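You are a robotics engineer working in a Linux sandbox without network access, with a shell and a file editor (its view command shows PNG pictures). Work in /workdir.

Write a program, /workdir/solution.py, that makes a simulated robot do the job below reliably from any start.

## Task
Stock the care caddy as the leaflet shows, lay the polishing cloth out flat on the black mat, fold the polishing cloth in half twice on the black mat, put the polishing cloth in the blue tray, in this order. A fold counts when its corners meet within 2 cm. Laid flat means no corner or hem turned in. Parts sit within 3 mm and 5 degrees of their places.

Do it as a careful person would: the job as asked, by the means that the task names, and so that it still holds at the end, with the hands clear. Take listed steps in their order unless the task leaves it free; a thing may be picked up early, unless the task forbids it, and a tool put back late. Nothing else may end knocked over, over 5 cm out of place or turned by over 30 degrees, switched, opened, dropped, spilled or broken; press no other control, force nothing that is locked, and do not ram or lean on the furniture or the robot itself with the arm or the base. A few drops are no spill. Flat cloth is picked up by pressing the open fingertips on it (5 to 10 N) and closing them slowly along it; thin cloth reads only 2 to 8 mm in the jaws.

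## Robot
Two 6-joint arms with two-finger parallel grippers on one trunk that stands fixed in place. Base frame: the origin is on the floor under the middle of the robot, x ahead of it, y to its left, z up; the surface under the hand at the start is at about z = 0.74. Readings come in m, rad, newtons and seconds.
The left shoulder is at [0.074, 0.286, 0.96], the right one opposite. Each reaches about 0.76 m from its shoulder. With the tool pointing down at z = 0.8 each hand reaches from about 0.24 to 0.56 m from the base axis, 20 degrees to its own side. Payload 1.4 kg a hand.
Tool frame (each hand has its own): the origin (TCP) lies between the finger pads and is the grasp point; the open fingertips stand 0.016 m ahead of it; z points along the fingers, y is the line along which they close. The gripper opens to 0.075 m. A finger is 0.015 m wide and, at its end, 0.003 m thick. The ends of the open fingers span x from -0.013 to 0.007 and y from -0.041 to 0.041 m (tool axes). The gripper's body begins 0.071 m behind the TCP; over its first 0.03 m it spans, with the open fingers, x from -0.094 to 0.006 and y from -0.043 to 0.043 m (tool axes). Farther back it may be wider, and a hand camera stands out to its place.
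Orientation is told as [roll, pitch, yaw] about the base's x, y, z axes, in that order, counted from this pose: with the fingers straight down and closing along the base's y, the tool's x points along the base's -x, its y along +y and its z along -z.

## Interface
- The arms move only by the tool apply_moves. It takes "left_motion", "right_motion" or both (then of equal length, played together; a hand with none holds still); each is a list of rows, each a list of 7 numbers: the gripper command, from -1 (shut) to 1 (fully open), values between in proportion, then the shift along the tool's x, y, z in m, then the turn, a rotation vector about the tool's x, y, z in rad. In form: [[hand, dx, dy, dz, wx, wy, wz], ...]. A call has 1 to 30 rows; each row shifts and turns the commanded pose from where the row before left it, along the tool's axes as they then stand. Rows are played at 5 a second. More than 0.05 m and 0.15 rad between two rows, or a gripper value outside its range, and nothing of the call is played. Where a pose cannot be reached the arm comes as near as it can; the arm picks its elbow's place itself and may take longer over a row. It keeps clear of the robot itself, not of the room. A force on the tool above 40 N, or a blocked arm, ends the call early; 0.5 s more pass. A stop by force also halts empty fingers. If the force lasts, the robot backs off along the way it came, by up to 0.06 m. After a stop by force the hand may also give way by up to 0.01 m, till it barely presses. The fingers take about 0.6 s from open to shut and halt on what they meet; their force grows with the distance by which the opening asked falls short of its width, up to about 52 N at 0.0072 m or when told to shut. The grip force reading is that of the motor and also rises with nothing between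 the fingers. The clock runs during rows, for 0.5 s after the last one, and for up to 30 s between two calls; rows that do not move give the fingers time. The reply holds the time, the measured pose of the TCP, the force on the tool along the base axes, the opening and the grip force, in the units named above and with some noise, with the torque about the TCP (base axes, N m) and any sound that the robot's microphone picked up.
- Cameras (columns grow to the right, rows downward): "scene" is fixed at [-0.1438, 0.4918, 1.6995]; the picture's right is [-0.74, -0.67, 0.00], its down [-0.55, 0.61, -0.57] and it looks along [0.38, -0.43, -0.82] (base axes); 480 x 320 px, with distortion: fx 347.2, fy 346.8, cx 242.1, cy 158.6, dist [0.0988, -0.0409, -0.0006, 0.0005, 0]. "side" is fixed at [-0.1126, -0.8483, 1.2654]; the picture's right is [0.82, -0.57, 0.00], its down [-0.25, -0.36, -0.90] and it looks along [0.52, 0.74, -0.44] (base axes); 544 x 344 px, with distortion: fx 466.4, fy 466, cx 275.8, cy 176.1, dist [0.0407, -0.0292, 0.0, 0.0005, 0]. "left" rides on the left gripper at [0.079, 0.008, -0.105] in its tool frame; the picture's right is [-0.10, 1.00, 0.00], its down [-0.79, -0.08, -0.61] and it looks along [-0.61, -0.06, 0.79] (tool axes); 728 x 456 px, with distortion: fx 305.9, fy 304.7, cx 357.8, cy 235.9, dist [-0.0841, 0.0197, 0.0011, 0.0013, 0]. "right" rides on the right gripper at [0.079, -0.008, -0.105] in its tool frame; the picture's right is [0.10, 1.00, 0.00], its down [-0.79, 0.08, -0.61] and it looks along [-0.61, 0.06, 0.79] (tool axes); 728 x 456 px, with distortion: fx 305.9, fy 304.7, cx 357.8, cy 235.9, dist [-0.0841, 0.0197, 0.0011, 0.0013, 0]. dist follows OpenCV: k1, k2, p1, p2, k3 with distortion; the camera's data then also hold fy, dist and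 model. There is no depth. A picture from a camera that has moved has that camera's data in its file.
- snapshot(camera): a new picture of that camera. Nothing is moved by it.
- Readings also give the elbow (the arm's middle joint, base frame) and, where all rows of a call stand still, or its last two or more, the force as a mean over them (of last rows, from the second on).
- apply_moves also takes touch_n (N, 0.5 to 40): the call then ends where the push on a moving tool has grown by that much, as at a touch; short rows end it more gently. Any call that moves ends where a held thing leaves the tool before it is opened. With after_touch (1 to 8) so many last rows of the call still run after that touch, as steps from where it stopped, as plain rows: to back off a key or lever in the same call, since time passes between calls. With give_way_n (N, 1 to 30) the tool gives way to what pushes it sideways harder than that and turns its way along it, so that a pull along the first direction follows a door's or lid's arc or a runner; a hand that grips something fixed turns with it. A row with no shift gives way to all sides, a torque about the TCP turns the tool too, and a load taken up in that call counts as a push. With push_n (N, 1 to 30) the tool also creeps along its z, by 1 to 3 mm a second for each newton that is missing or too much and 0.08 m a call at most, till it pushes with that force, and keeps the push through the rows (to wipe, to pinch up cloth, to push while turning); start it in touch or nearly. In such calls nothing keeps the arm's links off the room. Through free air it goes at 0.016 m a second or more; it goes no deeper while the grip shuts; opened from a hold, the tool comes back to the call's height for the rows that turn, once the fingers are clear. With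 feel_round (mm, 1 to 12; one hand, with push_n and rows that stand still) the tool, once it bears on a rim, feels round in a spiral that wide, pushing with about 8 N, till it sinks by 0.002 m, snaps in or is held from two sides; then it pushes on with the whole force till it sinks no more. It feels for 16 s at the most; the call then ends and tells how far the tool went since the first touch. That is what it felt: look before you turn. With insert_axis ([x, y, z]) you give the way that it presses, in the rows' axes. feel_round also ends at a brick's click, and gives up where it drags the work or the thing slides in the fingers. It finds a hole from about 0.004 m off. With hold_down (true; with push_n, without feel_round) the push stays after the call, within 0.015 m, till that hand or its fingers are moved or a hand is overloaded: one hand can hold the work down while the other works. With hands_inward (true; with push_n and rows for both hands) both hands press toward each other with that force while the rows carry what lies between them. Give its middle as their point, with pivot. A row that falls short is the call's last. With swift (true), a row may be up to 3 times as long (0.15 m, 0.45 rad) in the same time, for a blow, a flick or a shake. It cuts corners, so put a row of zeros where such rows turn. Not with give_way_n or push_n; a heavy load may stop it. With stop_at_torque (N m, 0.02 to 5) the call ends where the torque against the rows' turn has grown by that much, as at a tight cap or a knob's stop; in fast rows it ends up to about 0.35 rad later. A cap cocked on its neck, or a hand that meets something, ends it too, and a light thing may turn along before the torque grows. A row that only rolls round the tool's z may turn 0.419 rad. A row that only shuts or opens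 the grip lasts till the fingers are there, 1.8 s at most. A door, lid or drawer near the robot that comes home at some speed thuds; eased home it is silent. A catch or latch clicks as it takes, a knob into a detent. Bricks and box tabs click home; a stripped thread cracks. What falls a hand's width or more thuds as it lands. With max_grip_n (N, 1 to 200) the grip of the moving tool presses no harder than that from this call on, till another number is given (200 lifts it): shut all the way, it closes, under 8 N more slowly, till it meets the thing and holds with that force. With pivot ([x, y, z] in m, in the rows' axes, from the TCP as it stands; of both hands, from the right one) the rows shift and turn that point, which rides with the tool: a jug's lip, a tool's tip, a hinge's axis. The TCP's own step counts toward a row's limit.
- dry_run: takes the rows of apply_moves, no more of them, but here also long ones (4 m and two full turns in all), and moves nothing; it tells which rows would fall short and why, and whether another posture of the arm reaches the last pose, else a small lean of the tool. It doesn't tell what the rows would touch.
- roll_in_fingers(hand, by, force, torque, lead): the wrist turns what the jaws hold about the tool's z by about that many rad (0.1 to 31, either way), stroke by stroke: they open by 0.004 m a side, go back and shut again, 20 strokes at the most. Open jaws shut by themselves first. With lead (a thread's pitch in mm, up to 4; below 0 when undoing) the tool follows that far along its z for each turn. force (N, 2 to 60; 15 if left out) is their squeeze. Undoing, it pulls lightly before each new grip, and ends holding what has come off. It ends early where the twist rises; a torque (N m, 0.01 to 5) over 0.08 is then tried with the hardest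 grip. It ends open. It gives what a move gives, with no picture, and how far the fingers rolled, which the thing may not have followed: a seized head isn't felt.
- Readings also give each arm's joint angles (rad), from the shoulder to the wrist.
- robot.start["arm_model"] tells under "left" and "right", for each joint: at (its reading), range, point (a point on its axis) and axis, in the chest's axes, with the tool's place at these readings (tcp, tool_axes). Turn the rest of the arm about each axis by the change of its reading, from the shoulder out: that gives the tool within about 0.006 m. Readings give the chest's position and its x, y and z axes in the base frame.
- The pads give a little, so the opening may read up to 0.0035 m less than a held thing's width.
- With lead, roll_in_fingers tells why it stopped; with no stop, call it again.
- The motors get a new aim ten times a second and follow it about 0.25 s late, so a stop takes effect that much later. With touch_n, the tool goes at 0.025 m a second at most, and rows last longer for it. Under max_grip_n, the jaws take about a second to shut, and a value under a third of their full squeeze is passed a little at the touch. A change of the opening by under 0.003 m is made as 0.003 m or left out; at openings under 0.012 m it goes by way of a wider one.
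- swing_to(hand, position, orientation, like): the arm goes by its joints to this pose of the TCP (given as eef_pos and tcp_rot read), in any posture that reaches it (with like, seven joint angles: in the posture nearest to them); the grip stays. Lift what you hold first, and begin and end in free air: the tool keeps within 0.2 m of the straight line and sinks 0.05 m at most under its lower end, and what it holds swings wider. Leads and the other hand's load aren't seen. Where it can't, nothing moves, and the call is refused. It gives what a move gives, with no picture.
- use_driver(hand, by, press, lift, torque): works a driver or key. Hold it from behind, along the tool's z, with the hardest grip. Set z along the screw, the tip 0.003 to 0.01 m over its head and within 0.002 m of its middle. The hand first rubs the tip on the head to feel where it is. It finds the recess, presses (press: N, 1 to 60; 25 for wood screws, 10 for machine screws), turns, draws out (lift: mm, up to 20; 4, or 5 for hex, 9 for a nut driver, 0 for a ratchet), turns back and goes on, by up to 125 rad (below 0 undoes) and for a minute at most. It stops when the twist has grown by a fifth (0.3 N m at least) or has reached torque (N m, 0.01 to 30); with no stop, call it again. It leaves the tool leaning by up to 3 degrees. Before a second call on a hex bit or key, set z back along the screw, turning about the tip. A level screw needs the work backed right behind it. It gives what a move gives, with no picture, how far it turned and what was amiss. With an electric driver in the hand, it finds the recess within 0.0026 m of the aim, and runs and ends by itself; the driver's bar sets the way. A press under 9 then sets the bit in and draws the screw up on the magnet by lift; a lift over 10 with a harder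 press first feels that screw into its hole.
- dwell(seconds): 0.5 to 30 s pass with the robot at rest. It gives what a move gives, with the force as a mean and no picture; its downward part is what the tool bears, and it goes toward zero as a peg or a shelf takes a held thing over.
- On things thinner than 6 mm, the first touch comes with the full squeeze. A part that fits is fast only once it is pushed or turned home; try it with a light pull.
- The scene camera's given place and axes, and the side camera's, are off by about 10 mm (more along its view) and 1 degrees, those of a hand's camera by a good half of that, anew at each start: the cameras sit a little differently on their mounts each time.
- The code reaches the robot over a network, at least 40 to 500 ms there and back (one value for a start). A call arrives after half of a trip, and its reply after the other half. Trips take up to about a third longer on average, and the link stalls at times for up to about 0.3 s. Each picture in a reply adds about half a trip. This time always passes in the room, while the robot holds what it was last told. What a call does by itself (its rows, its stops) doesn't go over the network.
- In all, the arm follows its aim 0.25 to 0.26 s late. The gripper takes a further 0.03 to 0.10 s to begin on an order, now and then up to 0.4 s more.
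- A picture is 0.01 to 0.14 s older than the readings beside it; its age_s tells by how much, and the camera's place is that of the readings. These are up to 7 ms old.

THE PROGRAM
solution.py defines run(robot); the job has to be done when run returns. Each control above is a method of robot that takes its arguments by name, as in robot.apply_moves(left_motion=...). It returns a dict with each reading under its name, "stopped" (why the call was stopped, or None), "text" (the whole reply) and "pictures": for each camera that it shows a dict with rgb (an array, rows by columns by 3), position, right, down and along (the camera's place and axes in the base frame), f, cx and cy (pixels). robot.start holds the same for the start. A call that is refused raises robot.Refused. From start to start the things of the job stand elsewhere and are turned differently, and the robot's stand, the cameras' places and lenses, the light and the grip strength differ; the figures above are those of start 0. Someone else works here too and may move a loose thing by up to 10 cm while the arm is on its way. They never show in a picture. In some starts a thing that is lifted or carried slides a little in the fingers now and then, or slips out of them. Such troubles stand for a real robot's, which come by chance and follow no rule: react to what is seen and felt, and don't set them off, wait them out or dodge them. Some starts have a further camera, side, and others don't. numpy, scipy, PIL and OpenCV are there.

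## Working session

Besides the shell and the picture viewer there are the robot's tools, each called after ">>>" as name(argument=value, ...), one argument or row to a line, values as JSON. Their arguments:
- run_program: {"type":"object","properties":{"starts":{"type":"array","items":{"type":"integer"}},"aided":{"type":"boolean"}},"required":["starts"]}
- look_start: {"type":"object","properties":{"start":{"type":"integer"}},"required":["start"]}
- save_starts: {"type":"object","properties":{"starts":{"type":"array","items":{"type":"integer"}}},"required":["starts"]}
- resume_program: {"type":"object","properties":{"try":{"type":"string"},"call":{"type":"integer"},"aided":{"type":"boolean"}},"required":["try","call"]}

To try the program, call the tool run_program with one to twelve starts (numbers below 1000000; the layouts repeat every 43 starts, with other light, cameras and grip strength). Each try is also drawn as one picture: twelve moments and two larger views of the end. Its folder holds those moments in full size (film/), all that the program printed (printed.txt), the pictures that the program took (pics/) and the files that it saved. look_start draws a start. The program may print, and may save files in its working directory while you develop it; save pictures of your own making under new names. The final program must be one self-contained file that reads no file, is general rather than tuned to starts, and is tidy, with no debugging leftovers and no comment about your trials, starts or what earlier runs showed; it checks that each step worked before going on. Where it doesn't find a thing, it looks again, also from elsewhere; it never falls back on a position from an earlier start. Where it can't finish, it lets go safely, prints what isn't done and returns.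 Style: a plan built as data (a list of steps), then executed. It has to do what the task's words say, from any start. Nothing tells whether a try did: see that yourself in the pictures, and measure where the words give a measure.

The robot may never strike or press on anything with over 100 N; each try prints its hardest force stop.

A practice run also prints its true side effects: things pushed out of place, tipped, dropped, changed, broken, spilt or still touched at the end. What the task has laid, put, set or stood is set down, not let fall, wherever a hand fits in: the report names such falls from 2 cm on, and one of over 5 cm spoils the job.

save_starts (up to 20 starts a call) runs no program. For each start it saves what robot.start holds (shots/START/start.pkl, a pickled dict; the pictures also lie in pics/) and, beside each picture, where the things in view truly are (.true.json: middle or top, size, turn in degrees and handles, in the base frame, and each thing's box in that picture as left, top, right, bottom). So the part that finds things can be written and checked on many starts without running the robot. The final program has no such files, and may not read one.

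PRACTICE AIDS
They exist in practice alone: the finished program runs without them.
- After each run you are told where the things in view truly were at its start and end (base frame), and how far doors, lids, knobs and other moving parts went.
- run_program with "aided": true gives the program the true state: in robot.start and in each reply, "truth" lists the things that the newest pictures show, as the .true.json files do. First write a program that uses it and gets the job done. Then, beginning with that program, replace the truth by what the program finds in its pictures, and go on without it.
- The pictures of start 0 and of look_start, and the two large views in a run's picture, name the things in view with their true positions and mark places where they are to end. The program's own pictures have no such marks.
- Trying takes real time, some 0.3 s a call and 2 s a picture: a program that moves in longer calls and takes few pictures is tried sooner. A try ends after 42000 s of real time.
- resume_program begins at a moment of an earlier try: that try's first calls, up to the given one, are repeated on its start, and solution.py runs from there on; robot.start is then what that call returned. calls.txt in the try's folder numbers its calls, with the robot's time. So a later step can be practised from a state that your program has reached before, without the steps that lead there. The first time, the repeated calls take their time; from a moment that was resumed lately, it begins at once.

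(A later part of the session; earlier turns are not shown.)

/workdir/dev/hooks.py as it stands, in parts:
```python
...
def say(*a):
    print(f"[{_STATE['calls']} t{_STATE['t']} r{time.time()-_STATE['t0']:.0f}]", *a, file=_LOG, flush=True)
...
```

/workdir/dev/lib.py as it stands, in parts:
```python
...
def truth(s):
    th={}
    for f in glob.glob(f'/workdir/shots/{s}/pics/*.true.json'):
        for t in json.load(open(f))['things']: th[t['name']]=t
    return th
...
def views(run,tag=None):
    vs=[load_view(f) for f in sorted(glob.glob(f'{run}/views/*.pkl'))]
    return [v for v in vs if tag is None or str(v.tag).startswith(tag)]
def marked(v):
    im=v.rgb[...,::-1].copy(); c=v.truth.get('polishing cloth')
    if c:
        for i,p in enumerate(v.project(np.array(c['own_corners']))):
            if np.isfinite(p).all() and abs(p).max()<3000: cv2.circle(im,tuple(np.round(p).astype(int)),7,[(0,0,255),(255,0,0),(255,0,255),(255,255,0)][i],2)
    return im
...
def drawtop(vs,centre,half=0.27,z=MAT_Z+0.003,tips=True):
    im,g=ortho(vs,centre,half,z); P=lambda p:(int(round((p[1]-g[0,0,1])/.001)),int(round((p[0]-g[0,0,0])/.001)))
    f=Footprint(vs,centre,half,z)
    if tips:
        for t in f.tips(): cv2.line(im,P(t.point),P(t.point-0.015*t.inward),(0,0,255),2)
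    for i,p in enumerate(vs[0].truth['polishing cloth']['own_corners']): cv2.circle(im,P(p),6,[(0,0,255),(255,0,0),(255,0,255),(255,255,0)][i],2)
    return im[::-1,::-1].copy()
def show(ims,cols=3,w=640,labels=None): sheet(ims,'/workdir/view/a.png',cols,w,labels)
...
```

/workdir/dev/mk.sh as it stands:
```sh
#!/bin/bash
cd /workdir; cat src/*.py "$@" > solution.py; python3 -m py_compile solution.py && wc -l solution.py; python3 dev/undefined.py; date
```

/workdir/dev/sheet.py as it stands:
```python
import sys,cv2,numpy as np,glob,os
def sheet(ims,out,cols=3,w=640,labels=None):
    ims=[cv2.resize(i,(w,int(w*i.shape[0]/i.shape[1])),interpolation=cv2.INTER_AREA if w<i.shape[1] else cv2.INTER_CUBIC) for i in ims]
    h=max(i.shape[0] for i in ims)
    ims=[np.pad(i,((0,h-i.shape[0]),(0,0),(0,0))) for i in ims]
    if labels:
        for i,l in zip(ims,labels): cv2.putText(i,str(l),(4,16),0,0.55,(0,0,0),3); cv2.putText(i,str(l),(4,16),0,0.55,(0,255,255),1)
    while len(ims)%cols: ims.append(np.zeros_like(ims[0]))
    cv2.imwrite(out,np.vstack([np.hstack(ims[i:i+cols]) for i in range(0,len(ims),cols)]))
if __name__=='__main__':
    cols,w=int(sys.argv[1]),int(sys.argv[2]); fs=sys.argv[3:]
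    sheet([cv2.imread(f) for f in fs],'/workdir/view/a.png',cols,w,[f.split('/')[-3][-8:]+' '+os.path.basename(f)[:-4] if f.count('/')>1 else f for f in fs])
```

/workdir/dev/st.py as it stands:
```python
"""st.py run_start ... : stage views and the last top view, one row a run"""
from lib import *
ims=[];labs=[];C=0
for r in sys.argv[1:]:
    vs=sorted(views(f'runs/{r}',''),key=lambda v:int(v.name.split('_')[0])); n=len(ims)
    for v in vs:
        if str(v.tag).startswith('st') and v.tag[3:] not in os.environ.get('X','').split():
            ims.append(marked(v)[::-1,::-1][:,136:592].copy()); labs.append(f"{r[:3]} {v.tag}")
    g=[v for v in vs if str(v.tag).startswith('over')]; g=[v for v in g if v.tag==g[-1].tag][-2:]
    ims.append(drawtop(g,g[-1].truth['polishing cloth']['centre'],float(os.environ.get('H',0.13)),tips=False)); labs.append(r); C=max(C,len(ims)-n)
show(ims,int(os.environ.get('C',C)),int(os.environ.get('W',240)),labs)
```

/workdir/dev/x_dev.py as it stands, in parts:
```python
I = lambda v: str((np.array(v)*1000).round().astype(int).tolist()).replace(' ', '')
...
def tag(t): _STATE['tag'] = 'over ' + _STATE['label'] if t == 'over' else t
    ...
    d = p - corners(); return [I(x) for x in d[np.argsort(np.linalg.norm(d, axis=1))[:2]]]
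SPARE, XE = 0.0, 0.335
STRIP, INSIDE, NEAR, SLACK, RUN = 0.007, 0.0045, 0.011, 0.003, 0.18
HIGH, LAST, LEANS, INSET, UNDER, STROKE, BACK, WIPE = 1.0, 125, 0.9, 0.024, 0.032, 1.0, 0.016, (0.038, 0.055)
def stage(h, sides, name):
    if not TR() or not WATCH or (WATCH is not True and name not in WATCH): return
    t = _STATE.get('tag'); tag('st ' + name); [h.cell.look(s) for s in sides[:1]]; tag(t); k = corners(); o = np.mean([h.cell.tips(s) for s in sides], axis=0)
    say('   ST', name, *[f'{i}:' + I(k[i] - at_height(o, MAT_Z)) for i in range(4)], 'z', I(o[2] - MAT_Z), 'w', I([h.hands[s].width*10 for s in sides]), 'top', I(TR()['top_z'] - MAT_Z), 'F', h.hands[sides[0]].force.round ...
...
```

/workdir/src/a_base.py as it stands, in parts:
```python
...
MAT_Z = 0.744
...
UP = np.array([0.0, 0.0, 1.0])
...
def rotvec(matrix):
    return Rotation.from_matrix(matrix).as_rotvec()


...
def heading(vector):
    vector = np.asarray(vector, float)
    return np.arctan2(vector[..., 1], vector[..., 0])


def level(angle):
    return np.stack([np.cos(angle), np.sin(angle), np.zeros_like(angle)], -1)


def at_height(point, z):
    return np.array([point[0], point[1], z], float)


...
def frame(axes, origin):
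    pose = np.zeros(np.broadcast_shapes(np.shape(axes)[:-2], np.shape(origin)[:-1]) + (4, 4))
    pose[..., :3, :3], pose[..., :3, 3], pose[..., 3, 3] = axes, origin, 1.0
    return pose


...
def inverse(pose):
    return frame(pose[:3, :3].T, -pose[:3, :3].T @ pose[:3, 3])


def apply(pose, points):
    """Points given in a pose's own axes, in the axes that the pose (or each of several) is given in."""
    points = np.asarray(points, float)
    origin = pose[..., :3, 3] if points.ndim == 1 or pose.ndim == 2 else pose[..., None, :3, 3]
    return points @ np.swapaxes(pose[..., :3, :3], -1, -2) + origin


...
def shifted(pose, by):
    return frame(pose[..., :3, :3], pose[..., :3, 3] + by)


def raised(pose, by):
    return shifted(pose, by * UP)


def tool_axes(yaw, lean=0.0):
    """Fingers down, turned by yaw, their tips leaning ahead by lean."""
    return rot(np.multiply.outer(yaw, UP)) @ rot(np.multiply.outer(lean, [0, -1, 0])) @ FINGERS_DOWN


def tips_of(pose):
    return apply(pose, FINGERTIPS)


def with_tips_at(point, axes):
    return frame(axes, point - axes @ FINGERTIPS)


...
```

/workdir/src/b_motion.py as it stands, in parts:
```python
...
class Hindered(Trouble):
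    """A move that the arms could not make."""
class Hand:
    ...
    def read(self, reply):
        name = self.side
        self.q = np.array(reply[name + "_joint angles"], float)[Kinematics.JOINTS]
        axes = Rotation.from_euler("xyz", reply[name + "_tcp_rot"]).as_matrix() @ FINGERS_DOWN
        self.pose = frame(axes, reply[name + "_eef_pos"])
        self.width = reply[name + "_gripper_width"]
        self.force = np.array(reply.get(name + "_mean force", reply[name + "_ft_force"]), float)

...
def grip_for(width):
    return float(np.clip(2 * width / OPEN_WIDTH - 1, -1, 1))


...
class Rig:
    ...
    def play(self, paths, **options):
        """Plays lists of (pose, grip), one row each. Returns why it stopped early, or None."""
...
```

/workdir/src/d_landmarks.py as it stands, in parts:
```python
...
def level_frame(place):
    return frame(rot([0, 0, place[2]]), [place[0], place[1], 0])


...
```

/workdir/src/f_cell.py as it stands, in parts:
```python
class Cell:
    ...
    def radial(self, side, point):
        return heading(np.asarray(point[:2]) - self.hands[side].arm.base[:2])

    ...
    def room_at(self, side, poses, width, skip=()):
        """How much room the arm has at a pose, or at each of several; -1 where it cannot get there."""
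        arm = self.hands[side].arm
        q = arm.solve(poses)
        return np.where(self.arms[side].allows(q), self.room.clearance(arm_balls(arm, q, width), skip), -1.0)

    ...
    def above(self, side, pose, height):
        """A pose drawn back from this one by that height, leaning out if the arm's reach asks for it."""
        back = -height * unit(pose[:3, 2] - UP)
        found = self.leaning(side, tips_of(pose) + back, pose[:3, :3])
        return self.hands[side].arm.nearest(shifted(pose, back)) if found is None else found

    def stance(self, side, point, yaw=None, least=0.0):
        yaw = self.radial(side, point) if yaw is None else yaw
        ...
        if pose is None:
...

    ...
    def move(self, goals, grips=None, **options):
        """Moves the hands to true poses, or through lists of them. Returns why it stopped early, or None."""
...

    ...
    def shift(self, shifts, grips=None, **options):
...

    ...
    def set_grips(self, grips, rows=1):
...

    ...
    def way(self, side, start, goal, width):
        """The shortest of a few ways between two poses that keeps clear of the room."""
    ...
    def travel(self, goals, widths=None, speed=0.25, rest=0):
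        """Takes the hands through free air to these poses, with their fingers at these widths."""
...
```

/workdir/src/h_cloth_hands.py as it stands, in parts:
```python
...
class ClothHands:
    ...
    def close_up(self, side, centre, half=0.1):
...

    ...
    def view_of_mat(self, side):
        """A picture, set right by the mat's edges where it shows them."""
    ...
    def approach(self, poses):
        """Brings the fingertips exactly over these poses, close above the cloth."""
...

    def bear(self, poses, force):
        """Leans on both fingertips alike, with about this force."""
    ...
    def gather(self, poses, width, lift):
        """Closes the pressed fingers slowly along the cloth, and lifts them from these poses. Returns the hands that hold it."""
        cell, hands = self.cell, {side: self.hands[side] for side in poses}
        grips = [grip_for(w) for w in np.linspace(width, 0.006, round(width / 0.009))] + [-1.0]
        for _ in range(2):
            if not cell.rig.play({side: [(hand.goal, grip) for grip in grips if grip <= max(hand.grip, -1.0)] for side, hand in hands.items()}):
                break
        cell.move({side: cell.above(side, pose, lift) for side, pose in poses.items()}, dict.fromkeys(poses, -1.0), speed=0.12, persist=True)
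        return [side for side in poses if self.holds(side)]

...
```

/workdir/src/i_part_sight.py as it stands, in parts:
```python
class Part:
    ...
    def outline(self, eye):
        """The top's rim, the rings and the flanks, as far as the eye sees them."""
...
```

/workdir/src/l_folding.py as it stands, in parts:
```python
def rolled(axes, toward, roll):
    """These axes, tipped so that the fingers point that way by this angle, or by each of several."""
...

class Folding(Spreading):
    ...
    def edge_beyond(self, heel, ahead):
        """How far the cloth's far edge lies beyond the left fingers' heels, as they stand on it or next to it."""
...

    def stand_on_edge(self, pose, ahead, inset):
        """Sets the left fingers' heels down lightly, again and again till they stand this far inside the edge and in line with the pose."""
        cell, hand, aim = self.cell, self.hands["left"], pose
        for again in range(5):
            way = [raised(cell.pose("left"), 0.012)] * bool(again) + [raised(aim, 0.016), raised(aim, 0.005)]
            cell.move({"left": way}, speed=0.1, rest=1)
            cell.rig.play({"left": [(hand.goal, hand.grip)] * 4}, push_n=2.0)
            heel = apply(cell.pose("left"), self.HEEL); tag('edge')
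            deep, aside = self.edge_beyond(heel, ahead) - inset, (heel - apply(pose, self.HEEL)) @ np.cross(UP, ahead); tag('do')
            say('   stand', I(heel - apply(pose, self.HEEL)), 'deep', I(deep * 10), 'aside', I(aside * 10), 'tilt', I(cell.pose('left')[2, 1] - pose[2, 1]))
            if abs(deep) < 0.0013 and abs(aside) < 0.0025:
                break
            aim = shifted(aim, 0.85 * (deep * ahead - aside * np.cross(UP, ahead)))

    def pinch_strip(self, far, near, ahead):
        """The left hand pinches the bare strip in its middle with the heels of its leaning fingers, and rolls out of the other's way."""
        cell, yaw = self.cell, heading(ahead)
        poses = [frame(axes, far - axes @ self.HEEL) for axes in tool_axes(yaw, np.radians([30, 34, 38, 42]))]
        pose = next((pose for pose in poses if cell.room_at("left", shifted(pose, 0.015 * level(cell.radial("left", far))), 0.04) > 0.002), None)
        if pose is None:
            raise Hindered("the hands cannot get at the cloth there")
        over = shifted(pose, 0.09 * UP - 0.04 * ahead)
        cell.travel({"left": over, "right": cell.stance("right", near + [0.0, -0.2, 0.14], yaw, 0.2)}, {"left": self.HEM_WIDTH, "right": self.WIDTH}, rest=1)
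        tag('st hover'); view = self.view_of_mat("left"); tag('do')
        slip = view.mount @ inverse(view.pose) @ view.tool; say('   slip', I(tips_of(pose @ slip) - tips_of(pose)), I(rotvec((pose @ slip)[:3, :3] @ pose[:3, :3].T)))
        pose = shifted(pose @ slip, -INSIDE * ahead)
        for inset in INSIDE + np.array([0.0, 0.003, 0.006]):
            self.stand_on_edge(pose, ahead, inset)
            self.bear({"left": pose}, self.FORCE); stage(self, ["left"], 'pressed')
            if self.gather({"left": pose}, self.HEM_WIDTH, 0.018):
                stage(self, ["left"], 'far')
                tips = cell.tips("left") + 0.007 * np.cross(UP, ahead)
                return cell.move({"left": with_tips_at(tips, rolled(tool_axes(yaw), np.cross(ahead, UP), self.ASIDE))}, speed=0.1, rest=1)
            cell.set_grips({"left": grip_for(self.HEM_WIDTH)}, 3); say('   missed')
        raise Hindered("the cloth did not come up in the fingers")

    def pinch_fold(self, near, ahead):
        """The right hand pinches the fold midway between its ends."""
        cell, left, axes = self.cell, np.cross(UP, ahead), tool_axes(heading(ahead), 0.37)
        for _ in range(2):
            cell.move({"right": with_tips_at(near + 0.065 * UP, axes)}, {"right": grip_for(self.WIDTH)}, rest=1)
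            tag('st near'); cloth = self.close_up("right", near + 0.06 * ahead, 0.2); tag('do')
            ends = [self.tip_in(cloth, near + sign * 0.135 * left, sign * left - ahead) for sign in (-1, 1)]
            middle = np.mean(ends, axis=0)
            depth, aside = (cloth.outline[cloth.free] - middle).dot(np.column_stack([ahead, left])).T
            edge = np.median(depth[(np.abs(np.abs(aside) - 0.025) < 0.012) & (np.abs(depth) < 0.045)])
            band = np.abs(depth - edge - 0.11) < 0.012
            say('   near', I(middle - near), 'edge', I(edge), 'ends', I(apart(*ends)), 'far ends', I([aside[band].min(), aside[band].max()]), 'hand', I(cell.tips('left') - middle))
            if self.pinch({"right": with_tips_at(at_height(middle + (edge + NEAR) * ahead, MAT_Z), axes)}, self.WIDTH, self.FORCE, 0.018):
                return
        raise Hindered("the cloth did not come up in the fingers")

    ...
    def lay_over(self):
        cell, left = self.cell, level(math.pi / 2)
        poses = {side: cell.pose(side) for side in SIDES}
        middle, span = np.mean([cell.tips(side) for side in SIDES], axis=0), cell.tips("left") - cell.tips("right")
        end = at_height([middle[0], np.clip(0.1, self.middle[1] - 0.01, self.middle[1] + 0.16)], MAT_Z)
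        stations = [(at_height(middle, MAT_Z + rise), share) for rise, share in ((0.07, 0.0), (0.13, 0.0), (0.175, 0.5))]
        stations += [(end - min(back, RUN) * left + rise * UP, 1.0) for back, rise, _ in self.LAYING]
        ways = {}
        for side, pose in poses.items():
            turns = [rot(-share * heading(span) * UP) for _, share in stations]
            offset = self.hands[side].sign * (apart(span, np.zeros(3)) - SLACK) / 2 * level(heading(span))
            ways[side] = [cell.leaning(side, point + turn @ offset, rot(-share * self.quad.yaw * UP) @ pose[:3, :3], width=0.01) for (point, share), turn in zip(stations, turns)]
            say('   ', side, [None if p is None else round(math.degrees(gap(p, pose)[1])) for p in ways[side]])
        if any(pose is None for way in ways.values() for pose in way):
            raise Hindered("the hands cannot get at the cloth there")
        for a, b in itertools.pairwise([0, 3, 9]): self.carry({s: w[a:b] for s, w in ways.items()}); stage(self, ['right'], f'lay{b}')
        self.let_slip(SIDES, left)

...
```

View /workdir/view/a.png

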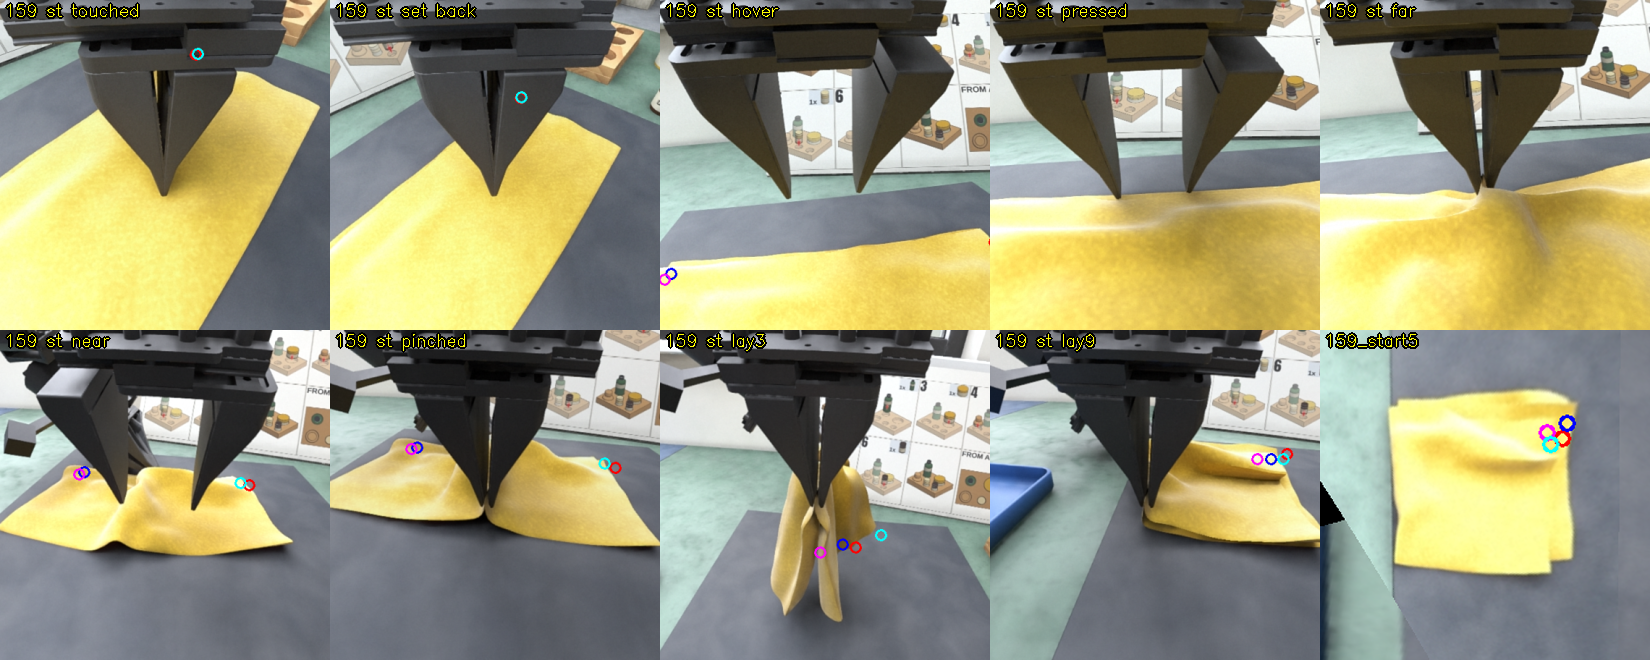

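```bash
cd /workdir && cat > dev/t1.py <<'EOF'
from lib import *
vs=views('runs/159_start5','')
ims=[]
for v in vs:
    m = v.truth['black mat']; true = np.array([*m['top'][:2], 0]); T=level_frame(v.mat) @ inverse(level_frame(true))
    c=v.truth['polishing cloth']; k=apply(T,np.array(c['corners']))
    print(v.name,v.tag,((k-[0,0,MAT_Z])*1000).round().astype(int).tolist(),{s:((tips_of(p)-[0,0,MAT_Z])*1000).round().astype(int).tolist() for s,p in v.tools.items()})
    v.truth['polishing cloth']=dict(own_corners=k)
    if v.tag in('st near','st pinched','st far'):
        ims.append(drawtop([v],[0.40,-0.045],0.2,tips=False)); ims.append(marked(v)[::-1,::-1].copy())
show(ims[::2]+ims[1::2],3,560)
EOF
./py dev/t1.py; sed -n '/^175/,$p' runs/159_start5/calls.log | cut -c1-200 | head -20
```

```text
125_left over Sr [[259, -187, 1], [541, -194, 1], [544, 93, 1], [261, 97, 1]] {'left': [303, 142, 314], 'right': [303, -272, 310]}
126_right over Sr [[259, -187, 1], [541, -194, 1], [544, 93, 1], [261, 97, 1]] {'left': [303, 142, 314], 'right': [303, -272, 310]}
129_left do [[259, -187, 1], [541, -194, 1], [544, 93, 1], [261, 97, 1]] {'left': [398, 88, 106], 'right': [402, -179, 107]}
130_right do [[259, -187, 1], [541, -194, 1], [544, 93, 1], [261, 97, 1]] {'left': [398, 88, 106], 'right': [402, -179, 107]}
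145_left over Fr [[458, -188, 7], [465, 97, 1], [321, 101, 1], [317, -187, 1]] {'left': [305, 139, 316], 'right': [301, -271, 315]}
146_right over Fr [[458, -188, 7], [465, 97, 1], [321, 101, 1], [317, -187, 1]] {'left': [305, 139, 316], 'right': [301, -271, 315]}
153_left st touched [[458, -188, 7], [465, 97, 1], [321, 101, 1], [317, -187, 1]] {'left': [373, -44, 5], 'right': [267, -483, 237]}
157_left st set back [[456, -186, 8], [464, 96, 1], [320, 102, 1], [315, -187, 1]] {'left': [367, -41, 63], 'right': [267, -483, 237]}
159_left st hover [[456, -186, 8], [464, 96, 1], [320, 102, 1], [315, -187, 1]] {'left': [426, -43, 88], 'right': [319, -243, 138]}
162_left edge [[456, -187, 8], [464, 96, 1], [320, 101, 1], [315, -187, 1]] {'left': [464, -44, 6], 'right': [319, -242, 137]}
165_left edge [[456, -187, 8], [466, 95, 1], [322, 101, 1], [315, -187, 1]] {'left': [462, -47, 6], 'right': [318, -242, 137]}
168_left edge [[456, -189, 7], [468, 93, 1], [324, 100, 1], [315, -186, 1]] {'left': [454, -46, 7], 'right': [318, -242, 137]}
171_left edge [[456, -190, 7], [467, 94, 1], [324, 100, 1], [315, -186, 1]] {'left': [458, -46, 7], 'right': [318, -242, 137]}
174_left edge [[456, -189, 7], [467, 94, 1], [324, 101, 1], [315, -186, 1]] {'left': [461, -48, 6], 'right': [318, -242, 137]}
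177_left st pressed [[461, -195, 7], [480, 91, 1], [336, 97, 1], [320, -185, 1]] {'left': [470, -56, 6], 'right': [318, -242, 137]}
180_left st far [[476, -165, 5], [480, 84, 1], [337, 105, 1], [334, -184, 1]] {'left': [455, -43, 9], 'right': [318, -242, 137]}
183_right st near [[346, -166, 13], [481, -147, 3], [480, 85, 1], [338, 108, 1]] {'left': [457, -37, 9], 'right': [320, -46, 64]}
191_right st pinched [[464, -151, 5], [486, 85, 1], [344, 114, 1], [325, -141, 7]] {'left': [458, -37, 9], 'right': [344, -25, 18]}
193_right st lay3 [[440, -91, 79], [462, -26, 169], [364, 19, 36], [328, -53, 59]] {'left': [456, -33, 166], 'right': [346, -27, 174]}
195_right st lay9 [[336, -27, 1], [459, -27, 25], [463, 100, 17], [337, 97, 12]] {'left': [457, 94, 11], 'right': [347, 99, 19]}
200_left over Gr [[336, -28, 1], [463, -17, 15], [464, 128, 2], [332, 125, 7]] {'left': [303, 146, 308], 'right': [308, -270, 319]}
201_right over Gr [[336, -28, 1], [463, -17, 15], [464, 128, 2], [332, 125, 7]] {'left': [303, 146, 308], 'right': [308, -270, 319]}
175 316.2 go l tips [464,-50,6] aim [-2,5,-8] F [-1.8,1.7,3.7] w 37.9 tilt -7 | r tips [318,-242,137] aim [0,0,2] F [0.6,-1.0,-0.2] w 44.8 tilt 47 |
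176 317.6 go l tips [470,-56,6] aim [-8,11,-16] F [-2.4,1.8,5.7] w 37.9 tilt -12 | r tips [318,-242,137] aim [0,1,2] F [1.8,-0.6,0.1] w 44.8 tilt 47 |
178 320.7 gather l tips [474,-56,6] aim [-7,4,-17] F [-1.3,1.3,4.0] w 2.2 tilt -16 | r tips [318,-242,137] aim [0,0,2] F [0.7,0.1,0.0] w 44.8 tilt 47 |
179 322.1 go l tips [455,-43,9] aim [10,-8,-20] F [1.2,-1.1,-1.0] w 2.2 tilt 21 | r tips [318,-242,137] aim [0,0,2] F [0.1,0.0,0.2] w 44.8 tilt 46 |
181 326.0 go l tips [457,-37,9] aim [-10,-22,12] F [-1.4,0.3,0.6] w 2.0 tilt -820 | r tips [317,-242,137] aim [0,0,2] F [0.0,-0.5,0.6] w 44.8 tilt 46 |
182 328.4 go l tips [457,-37,9] aim [1,1,-1] F [-1.5,-0.3,0.7] w 2.0 tilt -820 | r tips [320,-46,64] aim [-6,-187,76] F [-0.3,-0.7,1.0] w 44.8 tilt -0 |
184 331.2 go l tips [458,-37,9] aim [1,1,-1] F [-1.0,0.8,0.8] w 2.0 tilt -820 | r tips [342,-32,7] aim [-19,-7,57] F [-0.1,-0.3,0.1] w 44.8 tilt -9 |
185 332.3 trim l tips [458,-37,9] aim [1,1,-1] F [-1.7,-0.3,0.5] w 2.0 tilt -820 | r tips [343,-28,9] aim [-4,-8,-7] F [0.5,-0.6,0.5] w 44.8 tilt -7 |
186 333.9 go l tips [458,-37,9] aim [1,1,-1] F [-1.1,0.0,1.0] w 2.1 tilt -820 | r tips [344,-27,7] aim [-1,-1,1] F [-0.7,-1.2,4.9] w 44.8 tilt -4 |
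187 335.3 go l tips [458,-37,9] aim [1,0,-1] F [-0.9,-0.1,1.2] w 2.1 tilt -820 | r tips [347,-25,6] aim [-8,-7,-11] F [-2.6,-1.6,9.0] w 44.8 tilt 5 |
188 336.6 go l tips [458,-37,9] aim [1,0,-1] F [-1.5,-0.1,0.0] w 2.1 tilt -820 | r tips [347,-24,7] aim [-7,-9,-17] F [0.1,-1.3,2.0] w 44.8 tilt 5 |
189 339.2 gather l tips [458,-37,9] aim [1,0,-1] F [-1.1,0.1,1.2] w 2.1 tilt -820 | r tips [349,-22,7] aim [-3,-3,-4] F [-0.4,-0.8,1.3] w 2.7 tilt 9 |
190 340.4 go l tips [458,-37,9] aim [1,0,-1] F [-0.4,0.5,1.2] w 2.1 tilt -820 | r tips [344,-25,18] aim [2,0,-15] F [0.6,0.4,-0.4] w 2.7 tilt -3 |
192 343.8 go l tips [456,-33,166] aim [2,-3,-157] F [-0.6,-0.1,-1.0] w 2.1 tilt -816 | r tips [346,-27,174] aim [-6,-1,-149] F [-0.6,-0.6,-0.5] w 2.7 tilt -9 |
194 348.7 go l tips [457,94,11] aim [3,-124,166] F [-1.5,-0.6,0.4] w 2.1 tilt -814 | r tips [347,99,19] aim [-3,-124,161] F [-1.3,-1.7,4.0] w 2.7 tilt 8 |
196 351.2 set_grips l tips [458,94,13] aim [0,1,-2] F [-1.0,-0.1,0.2] w 18.1 tilt -817 | r tips [346,98,14] aim [-1,-3,-4] F [-0.5,-0.9,0.2] w 17.8 tilt -1 |
197 353.0 go l tips [456,133,10] aim [2,-37,0] F [-0.8,0.2,0.9] w 18.1 tilt -810 | r tips [343,134,14] aim [0,-39,-5] F [-0.1,-2.4,0.9] w 17.8 tilt -5 |
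198 354.4 go l tips [454,161,60] aim [2,-26,-50] F [-1.2,-0.8,0.2] w 18.1 tilt -808 | r tips [331,136,69] aim [11,-4,-59] F [0.4,-0.2,-0.8] w 17.8 tilt -11 |
199 359.1 go l tips [303,146,308] aim [164,26,-236] F [0.8,0.0,0.6] w 74.9 tilt 111 | r tips [308,-270,319] aim [35,398,-235] F [1.2,0.7,1.1] w 75.0 tilt -252 |
```

View /workdir/view/a.png

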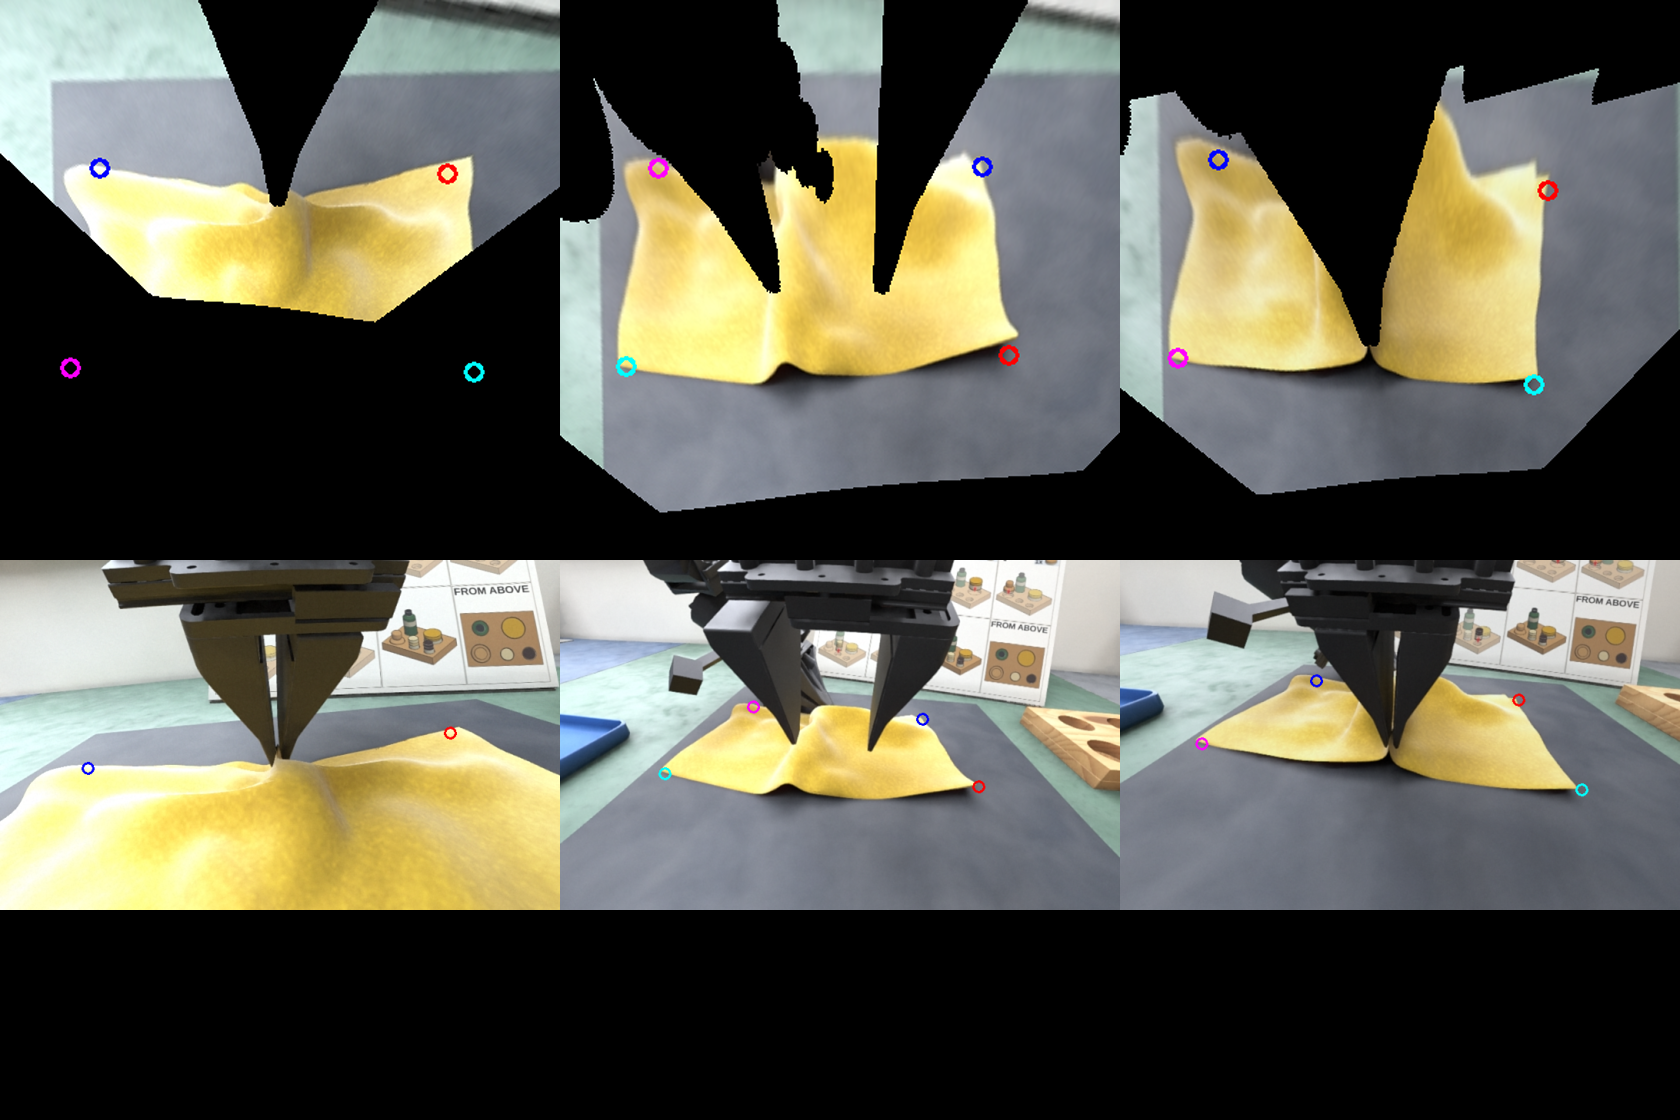

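```bash
cd /workdir && cut -c1-220 runs/157_start5/log.txt; cat > dev/t1.py <<'EOF'
from lib import *
vs=[v for v in views('runs/157_start5','st')][:4]
show([marked(v)[::-1,::-1].copy() for v in vs],2,728,[v.tag for v in vs])
EOF
./py dev/t1.py
```

```text
[149 t273.9 r9] STATE Fr open 0.52 area 0.0424 sides [146,290,143,290] fill 0.979 dent 1 yaw -0 box [148,292] mat 1 MEET {21:9,30:2} z [7,1,3,9] xy [[53,-148],[63,137],[54,137],[52,-149]]
[159 t297.1 r141]    ST high 0:[69,-144,5] 1:[89,128,1] 2:[82,129,2] 3:[68,-145,7] z 66 w [21] top 75 F [ 0.  0. -1.]
[163 t303.2 r189]    ST left 0:[82,-145,6] 1:[106,130,1] 2:[98,131,2] 3:[81,-146,7] z 80 w [400] top 34 F [ 0. -0. -0.]
[163 t303.2 r189] CK
[165 t305.5 r193]    ends [130,-130]
[173 t319.2 r309]    ST pinched 0:[27,-122,8] 1:[48,107,1] 2:[40,103,3] 3:[33,-112,10] z 36 w [27] top 67 F [-0.  1. -1.]
[175 t322.4 r335]    ST lay3 0:[59,-16,31] 1:[39,5,26] 2:[36,26,39] 3:[76,0,68] z 159 w [27] top 188 F [ 1. -1. -0.]
[177 t326.1 r363]    ST lay6 0:[70,-55,6] 1:[49,-57,1] 2:[39,-30,10] 3:[79,-15,19] z 104 w [25] top 135 F [ 0.  0. -0.]
[179 t329.4 r385]    ST lay9 0:[58,-130,2] 1:[36,-129,3] 2:[48,-107,4] 3:[76,-97,1] z 17 w [25] top 52 F [-2. -3.  2.]
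[185 t348.9 r483] STATE Gr open 0.28 area 0.0221 sides [147,144,149,162] fill 0.889 dent 11 yaw 14 box [157,159] mat 1 at [[5,-12,4],[-17,-14,3],[-8,9,1],[19,18,1]] MAX 48 xy 48
[185 t348.9 r483] END
```

View /workdir/view/a.png

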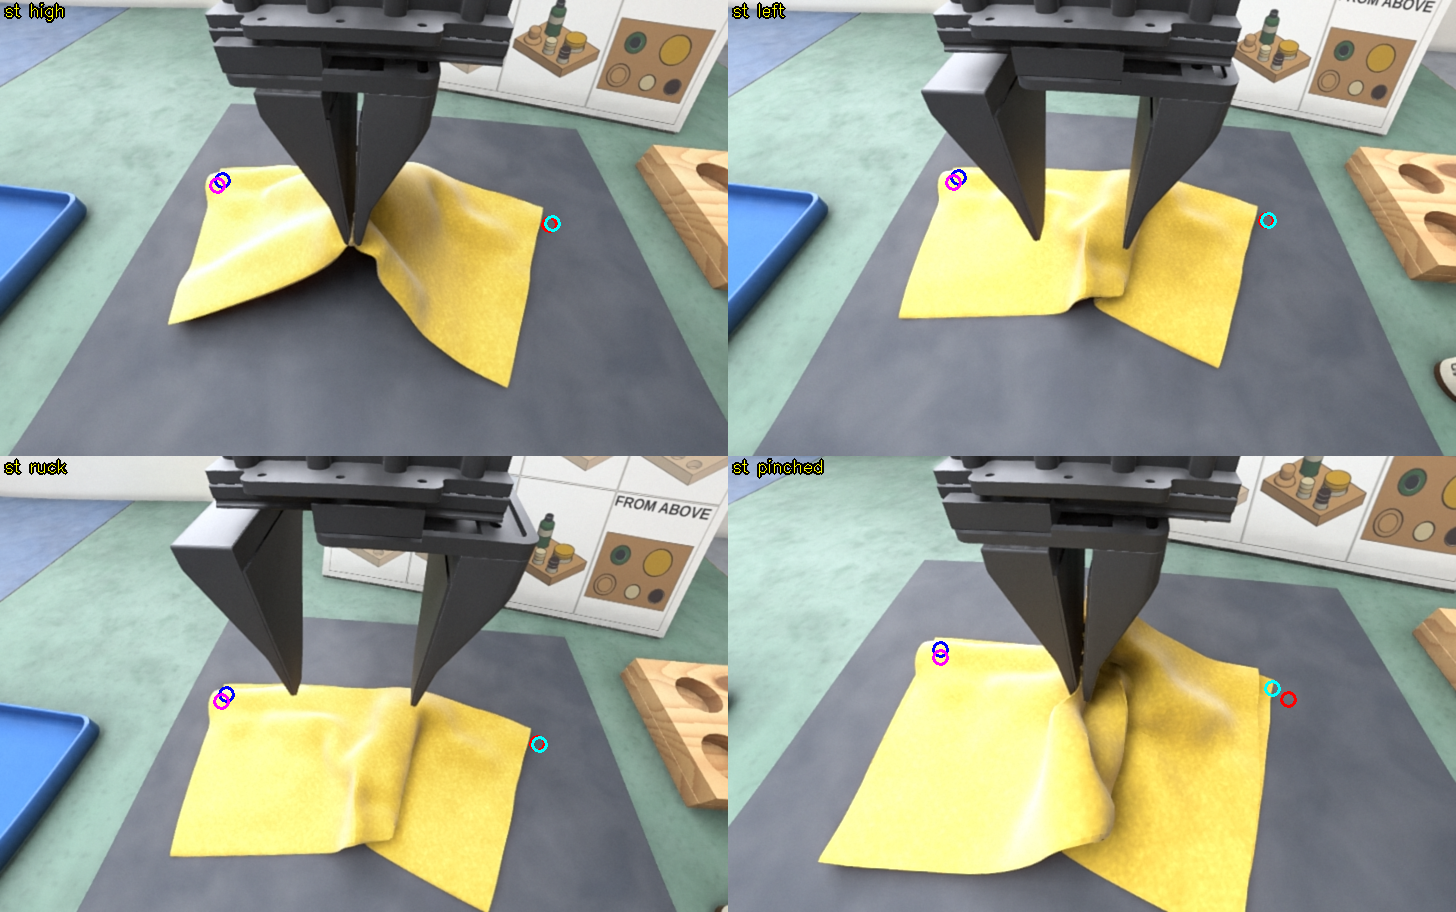

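```bash
cd /workdir && python3 - <<'EOF'
p='src/l_folding.py'; s=open(p).read()
a=s.index('    def stand_on_edge(self'); b=s.index('    def pinch_fold(self')
new='''    def stand_on_edge(self, pose, ahead, inset):
        """Sets the left fingers' heels down lightly, again and again till they stand this far inside the edge and in line with the pose."""
        cell, hand, left, aim = self.cell, self.hands["left"], np.cross(UP, ahead), pose
        for again in range(4):
            if again:
                cell.move({"left": raised(cell.pose("left"), 0.014)}, speed=0.1)
            self.approach({"left": aim})
            cell.rig.play({"left": [(hand.goal, hand.grip)] * 5}, push_n=2.0)
            heel = apply(cell.pose("left"), self.HEEL); tag('edge')
            deep, aside = self.edge_beyond(heel, ahead) - inset, (heel - apply(pose, self.HEEL)) @ left; tag('do')
            say('   stand', I(heel - apply(pose, self.HEEL)), 'deep', I(deep * 10), 'aside', I(aside * 10), 'tilt', I(cell.pose('left')[2, 1] - pose[2, 1]), 'F', hand.force.round(1))
            if abs(deep) < 0.0015 and abs(aside) < 0.003:
                break
            aim = shifted(aim, 0.8 * (deep * ahead - aside * left))

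    def right_end(self, far, ahead):
        """How far to the right of a point of the far edge the cloth reaches there."""
        left = np.cross(UP, ahead)
        cloth = self.close_up("right", far - 0.12 * left, 0.08)
        depth, aside = (cloth.outline[cloth.free] - far).dot(np.column_stack([ahead, left])).T
        return -np.min(aside[depth > -0.03], initial=0.0)

    def pinch_strip(self, far, near, ahead):
        """The left hand pinches the bare strip in its middle with the heels of its leaning fingers, and rolls out of the other's way."""
        cell, yaw, left = self.cell, heading(ahead), np.cross(UP, ahead)
        poses = [frame(axes, far - axes @ self.HEEL) for axes in tool_axes(yaw, np.radians(np.arange(FARLEAN, 43, 4)))]
        beyond = 0.02 * (level(cell.radial("left", far)) + UP)
        pose = next((pose for pose in poses if cell.room_at("left", shifted(pose, beyond), 0.04) > 0.002), None)
        if pose is None:
            raise Hindered("the hands cannot get at the cloth there")
        over = cell.above("left", shifted(pose, -0.02 * ahead), 0.09)
        cell.travel({"left": over, "right": cell.stance("right", near + [0.03, -0.18, 0.16], yaw)}, {"left": self.HEM_WIDTH, "right": self.WIDTH}, rest=1)
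        tag('st hover'); view = self.view_of_mat("left"); tag('do')
        slip = view.mount @ inverse(view.pose) @ view.tool; say('   lean', round(math.degrees(math.acos(-pose[2, 2]))), 'slip', I(tips_of(pose @ slip) - tips_of(pose)), I(rotvec((pose @ slip)[:3, :3] @ pose[:3, :3].T)))
        pose, inset = shifted(pose @ slip, -(INSIDE + 0.002) * ahead), INSIDE
        for _ in range(3):
            self.stand_on_edge(pose, ahead, inset)
            self.bear({"left": pose}, self.FORCE); stage(self, ["left"], 'pressed')
            tag('end'); before = self.right_end(far, ahead); tag('do')
            held = self.gather({"left": frame(pose[:3, :3], cell.pose("left")[:3, 3])}, self.HEM_WIDTH, 0.016); stage(self, ["left"], 'far')
            tag('end'); drawn = before - self.right_end(far, ahead); tag('do'); say('   held', held, 'end', I(before), 'drawn', I(drawn))
            if held and drawn > 0.007:
                tips = at_height(cell.tips("left"), MAT_Z + 0.018)
                return cell.move({"left": with_tips_at(tips, rolled(tool_axes(yaw, 0.12), -left, self.ASIDE))}, speed=0.1, rest=1)
            if held:
                cell.shift({"left": -0.014 * ahead - 0.004 * UP}, speed=0.05, rest=1, persist=True)
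            inset += 0.0 if held else 0.0025
            cell.set_grips({"left": grip_for(self.HEM_WIDTH)}, 3)
            cell.shift({"left": 0.025 * UP}, speed=0.1); stage(self, ["left"], 'again')
        raise Hindered("the cloth did not come up in the fingers")

'''
s=s[:a]+new+s[b:]
s=s.replace("tool_axes(heading(ahead), 0.37)","tool_axes(heading(ahead), NEARLEAN)")
open(p,'w').write(s)
p='src/h_cloth_hands.py'; s=open(p).read()
s=s.replace("cell.move({side: cell.above(side, pose, lift) for side, pose in poses.items()}, dict.fromkeys(poses, -1.0), speed=0.12, persist=True)",
"cell.move({side: raised(pose, lift) if lift < 0.02 else cell.above(side, pose, lift) for side, pose in poses.items()}, dict.fromkeys(poses, -1.0), speed=0.12, persist=True)")
open(p,'w').write(s)
p='dev/x_dev.py'; s=open(p).read()
s=s.replace("SPARE, XE = 0.0, 0.335\nSTRIP, INSIDE, NEAR, SLACK, RUN = 0.007, 0.0045, 0.011, 0.003, 0.18","SPARE, XE = 0.0, 0.325\nSTRIP, INSIDE, NEAR, SLACK, RUN, FARLEAN, NEARLEAN = 0.007, 0.004, 0.011, 0.002, 0.18, 14, 0.22")
open(p,'w').write(s)
EOF
sed -i 's/np.clip(0.1, self.middle\[1\] - 0.01, self.middle\[1\] + 0.16)/np.clip(0.1, self.middle[1] - 0.01, self.middle[1] + 0.15)/' src/l_folding.py
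dev/mk.sh dev/hooks.py dev/x_dev.py; echo "160 153_start5 146 look('F');h.fold_again();look('G')" >> dev/resume.txt
```

```text
2958 solution.py
undefined: []
unknown self attrs: ['__dict__']
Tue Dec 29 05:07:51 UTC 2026
```

>>> resume_program(
  try="153_start5",
  call=146,
  aided=true,
)

```text
start 5: the program ran to its end; ended at 382 s after 74 calls; force stops 0; side effects: none; picture: runs/160_start5/film.png
truly, at the start (base frame, m): floor oil bottle middle [0.219, -0.456, 0.79], turned -174.0 degrees; beeswax jar middle [0.288, -0.432, 0.76], turned 9.0 degrees; felt buffer middle [0.3, -0.551, 0.764], turned -9.0 degrees; light stain pot middle [0.24, -0.352, 0.763], turned -49.0 degrees; dark stain pot middle [0.279, -0.297, 0.763], turned -172.0 degrees; polishing cloth middle [0.47, 0.301, 0.76], its own corners [[0.431, 0.285, 0.741], [0.487, 0.192, 0.741], [0.421, 0.252, 0.747], [0.538, 0.385, 0.743]], 22% lying open; black mat top [0.353, -0.07, 0.744], turned -90.0 degrees; tray top [0.283, 0.285, 0.744], turned -92.0 degrees; care caddy middle [0.423, -0.395, 0.753], turned -90.0 degrees; blue tray middle [0.283, 0.285, 0.75], turned -92.0 degrees; leaflet middle [0.679, -0.193, 0.873], turned -100.0 degrees
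truly, at the end (base frame, m): floor oil bottle middle [0.219, -0.456, 0.79], turned -174.0 degrees; beeswax jar middle [0.288, -0.432, 0.76], turned 9.0 degrees; felt buffer middle [0.3, -0.551, 0.764], turned -9.0 degrees; light stain pot middle [0.24, -0.352, 0.763], turned -49.0 degrees; dark stain pot middle [0.279, -0.297, 0.763], turned -172.0 degrees; polishing cloth middle [0.392, 0.024, 0.748], its own corners [[0.46, -0.047, 0.753], [0.454, -0.051, 0.746], [0.457, -0.038, 0.745], [0.462, -0.043, 0.755]], 27% lying open; black mat top [0.353, -0.07, 0.744], turned -90.0 degrees; tray top [0.283, 0.285, 0.744], turned -92.0 degrees; blue tray middle [0.283, 0.285, 0.75], turned -92.0 degrees; care caddy middle [0.423, -0.395, 0.753], turned -90.0 degrees
```

```bash
cd /workdir; cat runs/160_start5/log.txt | cut -c1-260; X="touched hover" C=4 W=400 H=0.14 ./py dev/st.py 160_start5
```

```text
[149 t273.9 r9] STATE Fr open 0.52 area 0.0424 sides [146,290,143,290] fill 0.986 dent 1 yaw -0 box [147,292] mat 1 MEET {21:9,30:2} z [7,1,3,9] xy [[53,-148],[63,137],[54,137],[52,-149]]
[156 t286.4 r41]    ST touched 0:[73,-148,7] 1:[83,137,1] 2:[74,137,3] 3:[72,-149,9] z 5 w [0] top 13 F [-0.  1.  3.]
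[158 t289.5 r58]    set back left [0,0,1]
[160 t290.9 r66]    ST set back 0:[76,-149,8] 1:[85,132,1] 2:[77,133,3] 3:[75,-149,9] z 64 w [0] top 13 F [ 0. -1. -1.]
[162 t294.7 r73]    lean 22 slip [1,0,1] [0,-2,7]
[168 t303.2 r92]       edge [-45,-41,-29,-27,-15]
[168 t303.2 r92]    stand [3,2,1] deep -81 aside 16 tilt 10 F [-1.8  1.5  0.4]
[175 t312.2 r125]       edge [-124,-120,-112,-108,-98]
[175 t312.2 r125]    stand [-1,-3,12] deep -160 aside -33 tilt -3 F [-1.2  1.3  0.1]
[182 t321.4 r158]       edge [89,91,94,96,108]
[182 t321.4 r158]    stand [-15,1,4] deep 51 aside 7 tilt 6 F [-1.7  1.7  0.8]
[189 t330.4 r189]       edge [60,63,65,65,77]
[189 t330.4 r189]    stand [-12,-2,4] deep 23 aside -24 tilt 8 F [-2.1  1.8  0.6]
[192 t334.0 r207]    ST pressed 0:[-15,-143,7] 1:[-4,141,1] 2:[-12,142,3] 3:[-16,-144,9] z 6 w [379] top 13 F [-1.  1.  4.]
[196 t340.0 r252]    ST far 0:[-1,-129,7] 1:[19,120,1] 2:[14,120,3] 3:[-1,-127,8] z 26 w [21] top 36 F [-2.  2. -0.]
[197 t340.0 r259]    held ['left'] end 146 drawn 8
[198 t344.6 r286] CK
[200 t347.0 r305]    near [26,1,3] edge -17 ends 287 far ends [-137,-136] hand [115,-14,13]
[210 t361.2 r451]    ST pinched 0:[101,-145,6] 1:[135,97,1] 2:[130,98,3] 3:[103,-142,7] z 13 w [27] top 32 F [ 0. -1. -2.]
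[210 t361.2 r451] CK
[210 t361.2 r451]     left [0, 0, 0, 0, 0, 0, 0, 0, 0]
[210 t361.2 r451]     right [0, 0, 0, 0, 0, 0, 0, 0, 0]
[212 t364.5 r493]    ST lay3 0:[108,-52,49] 1:[109,-25,37] 2:[96,-15,38] 3:[121,-58,65] z 173 w [27] top 188 F [ 0.  0. -1.]
[214 t369.3 r536]    ST lay9 0:[121,-132,8] 1:[113,-135,2] 2:[115,-123,1] 3:[124,-129,10] z 16 w [27] top 28 F [-2. -2.  0.]
[220 t379.9 r574] STATE Gr open 0.27 area 0.0216 sides [152,147,144,141] fill 0.948 dent 2 yaw -0 box [154,148] mat 1 at [[2,-2,9],[-4,-6,2],[-1,7,1],[4,2,11]] MAX 14 xy 13
[220 t379.9 r574] END
```

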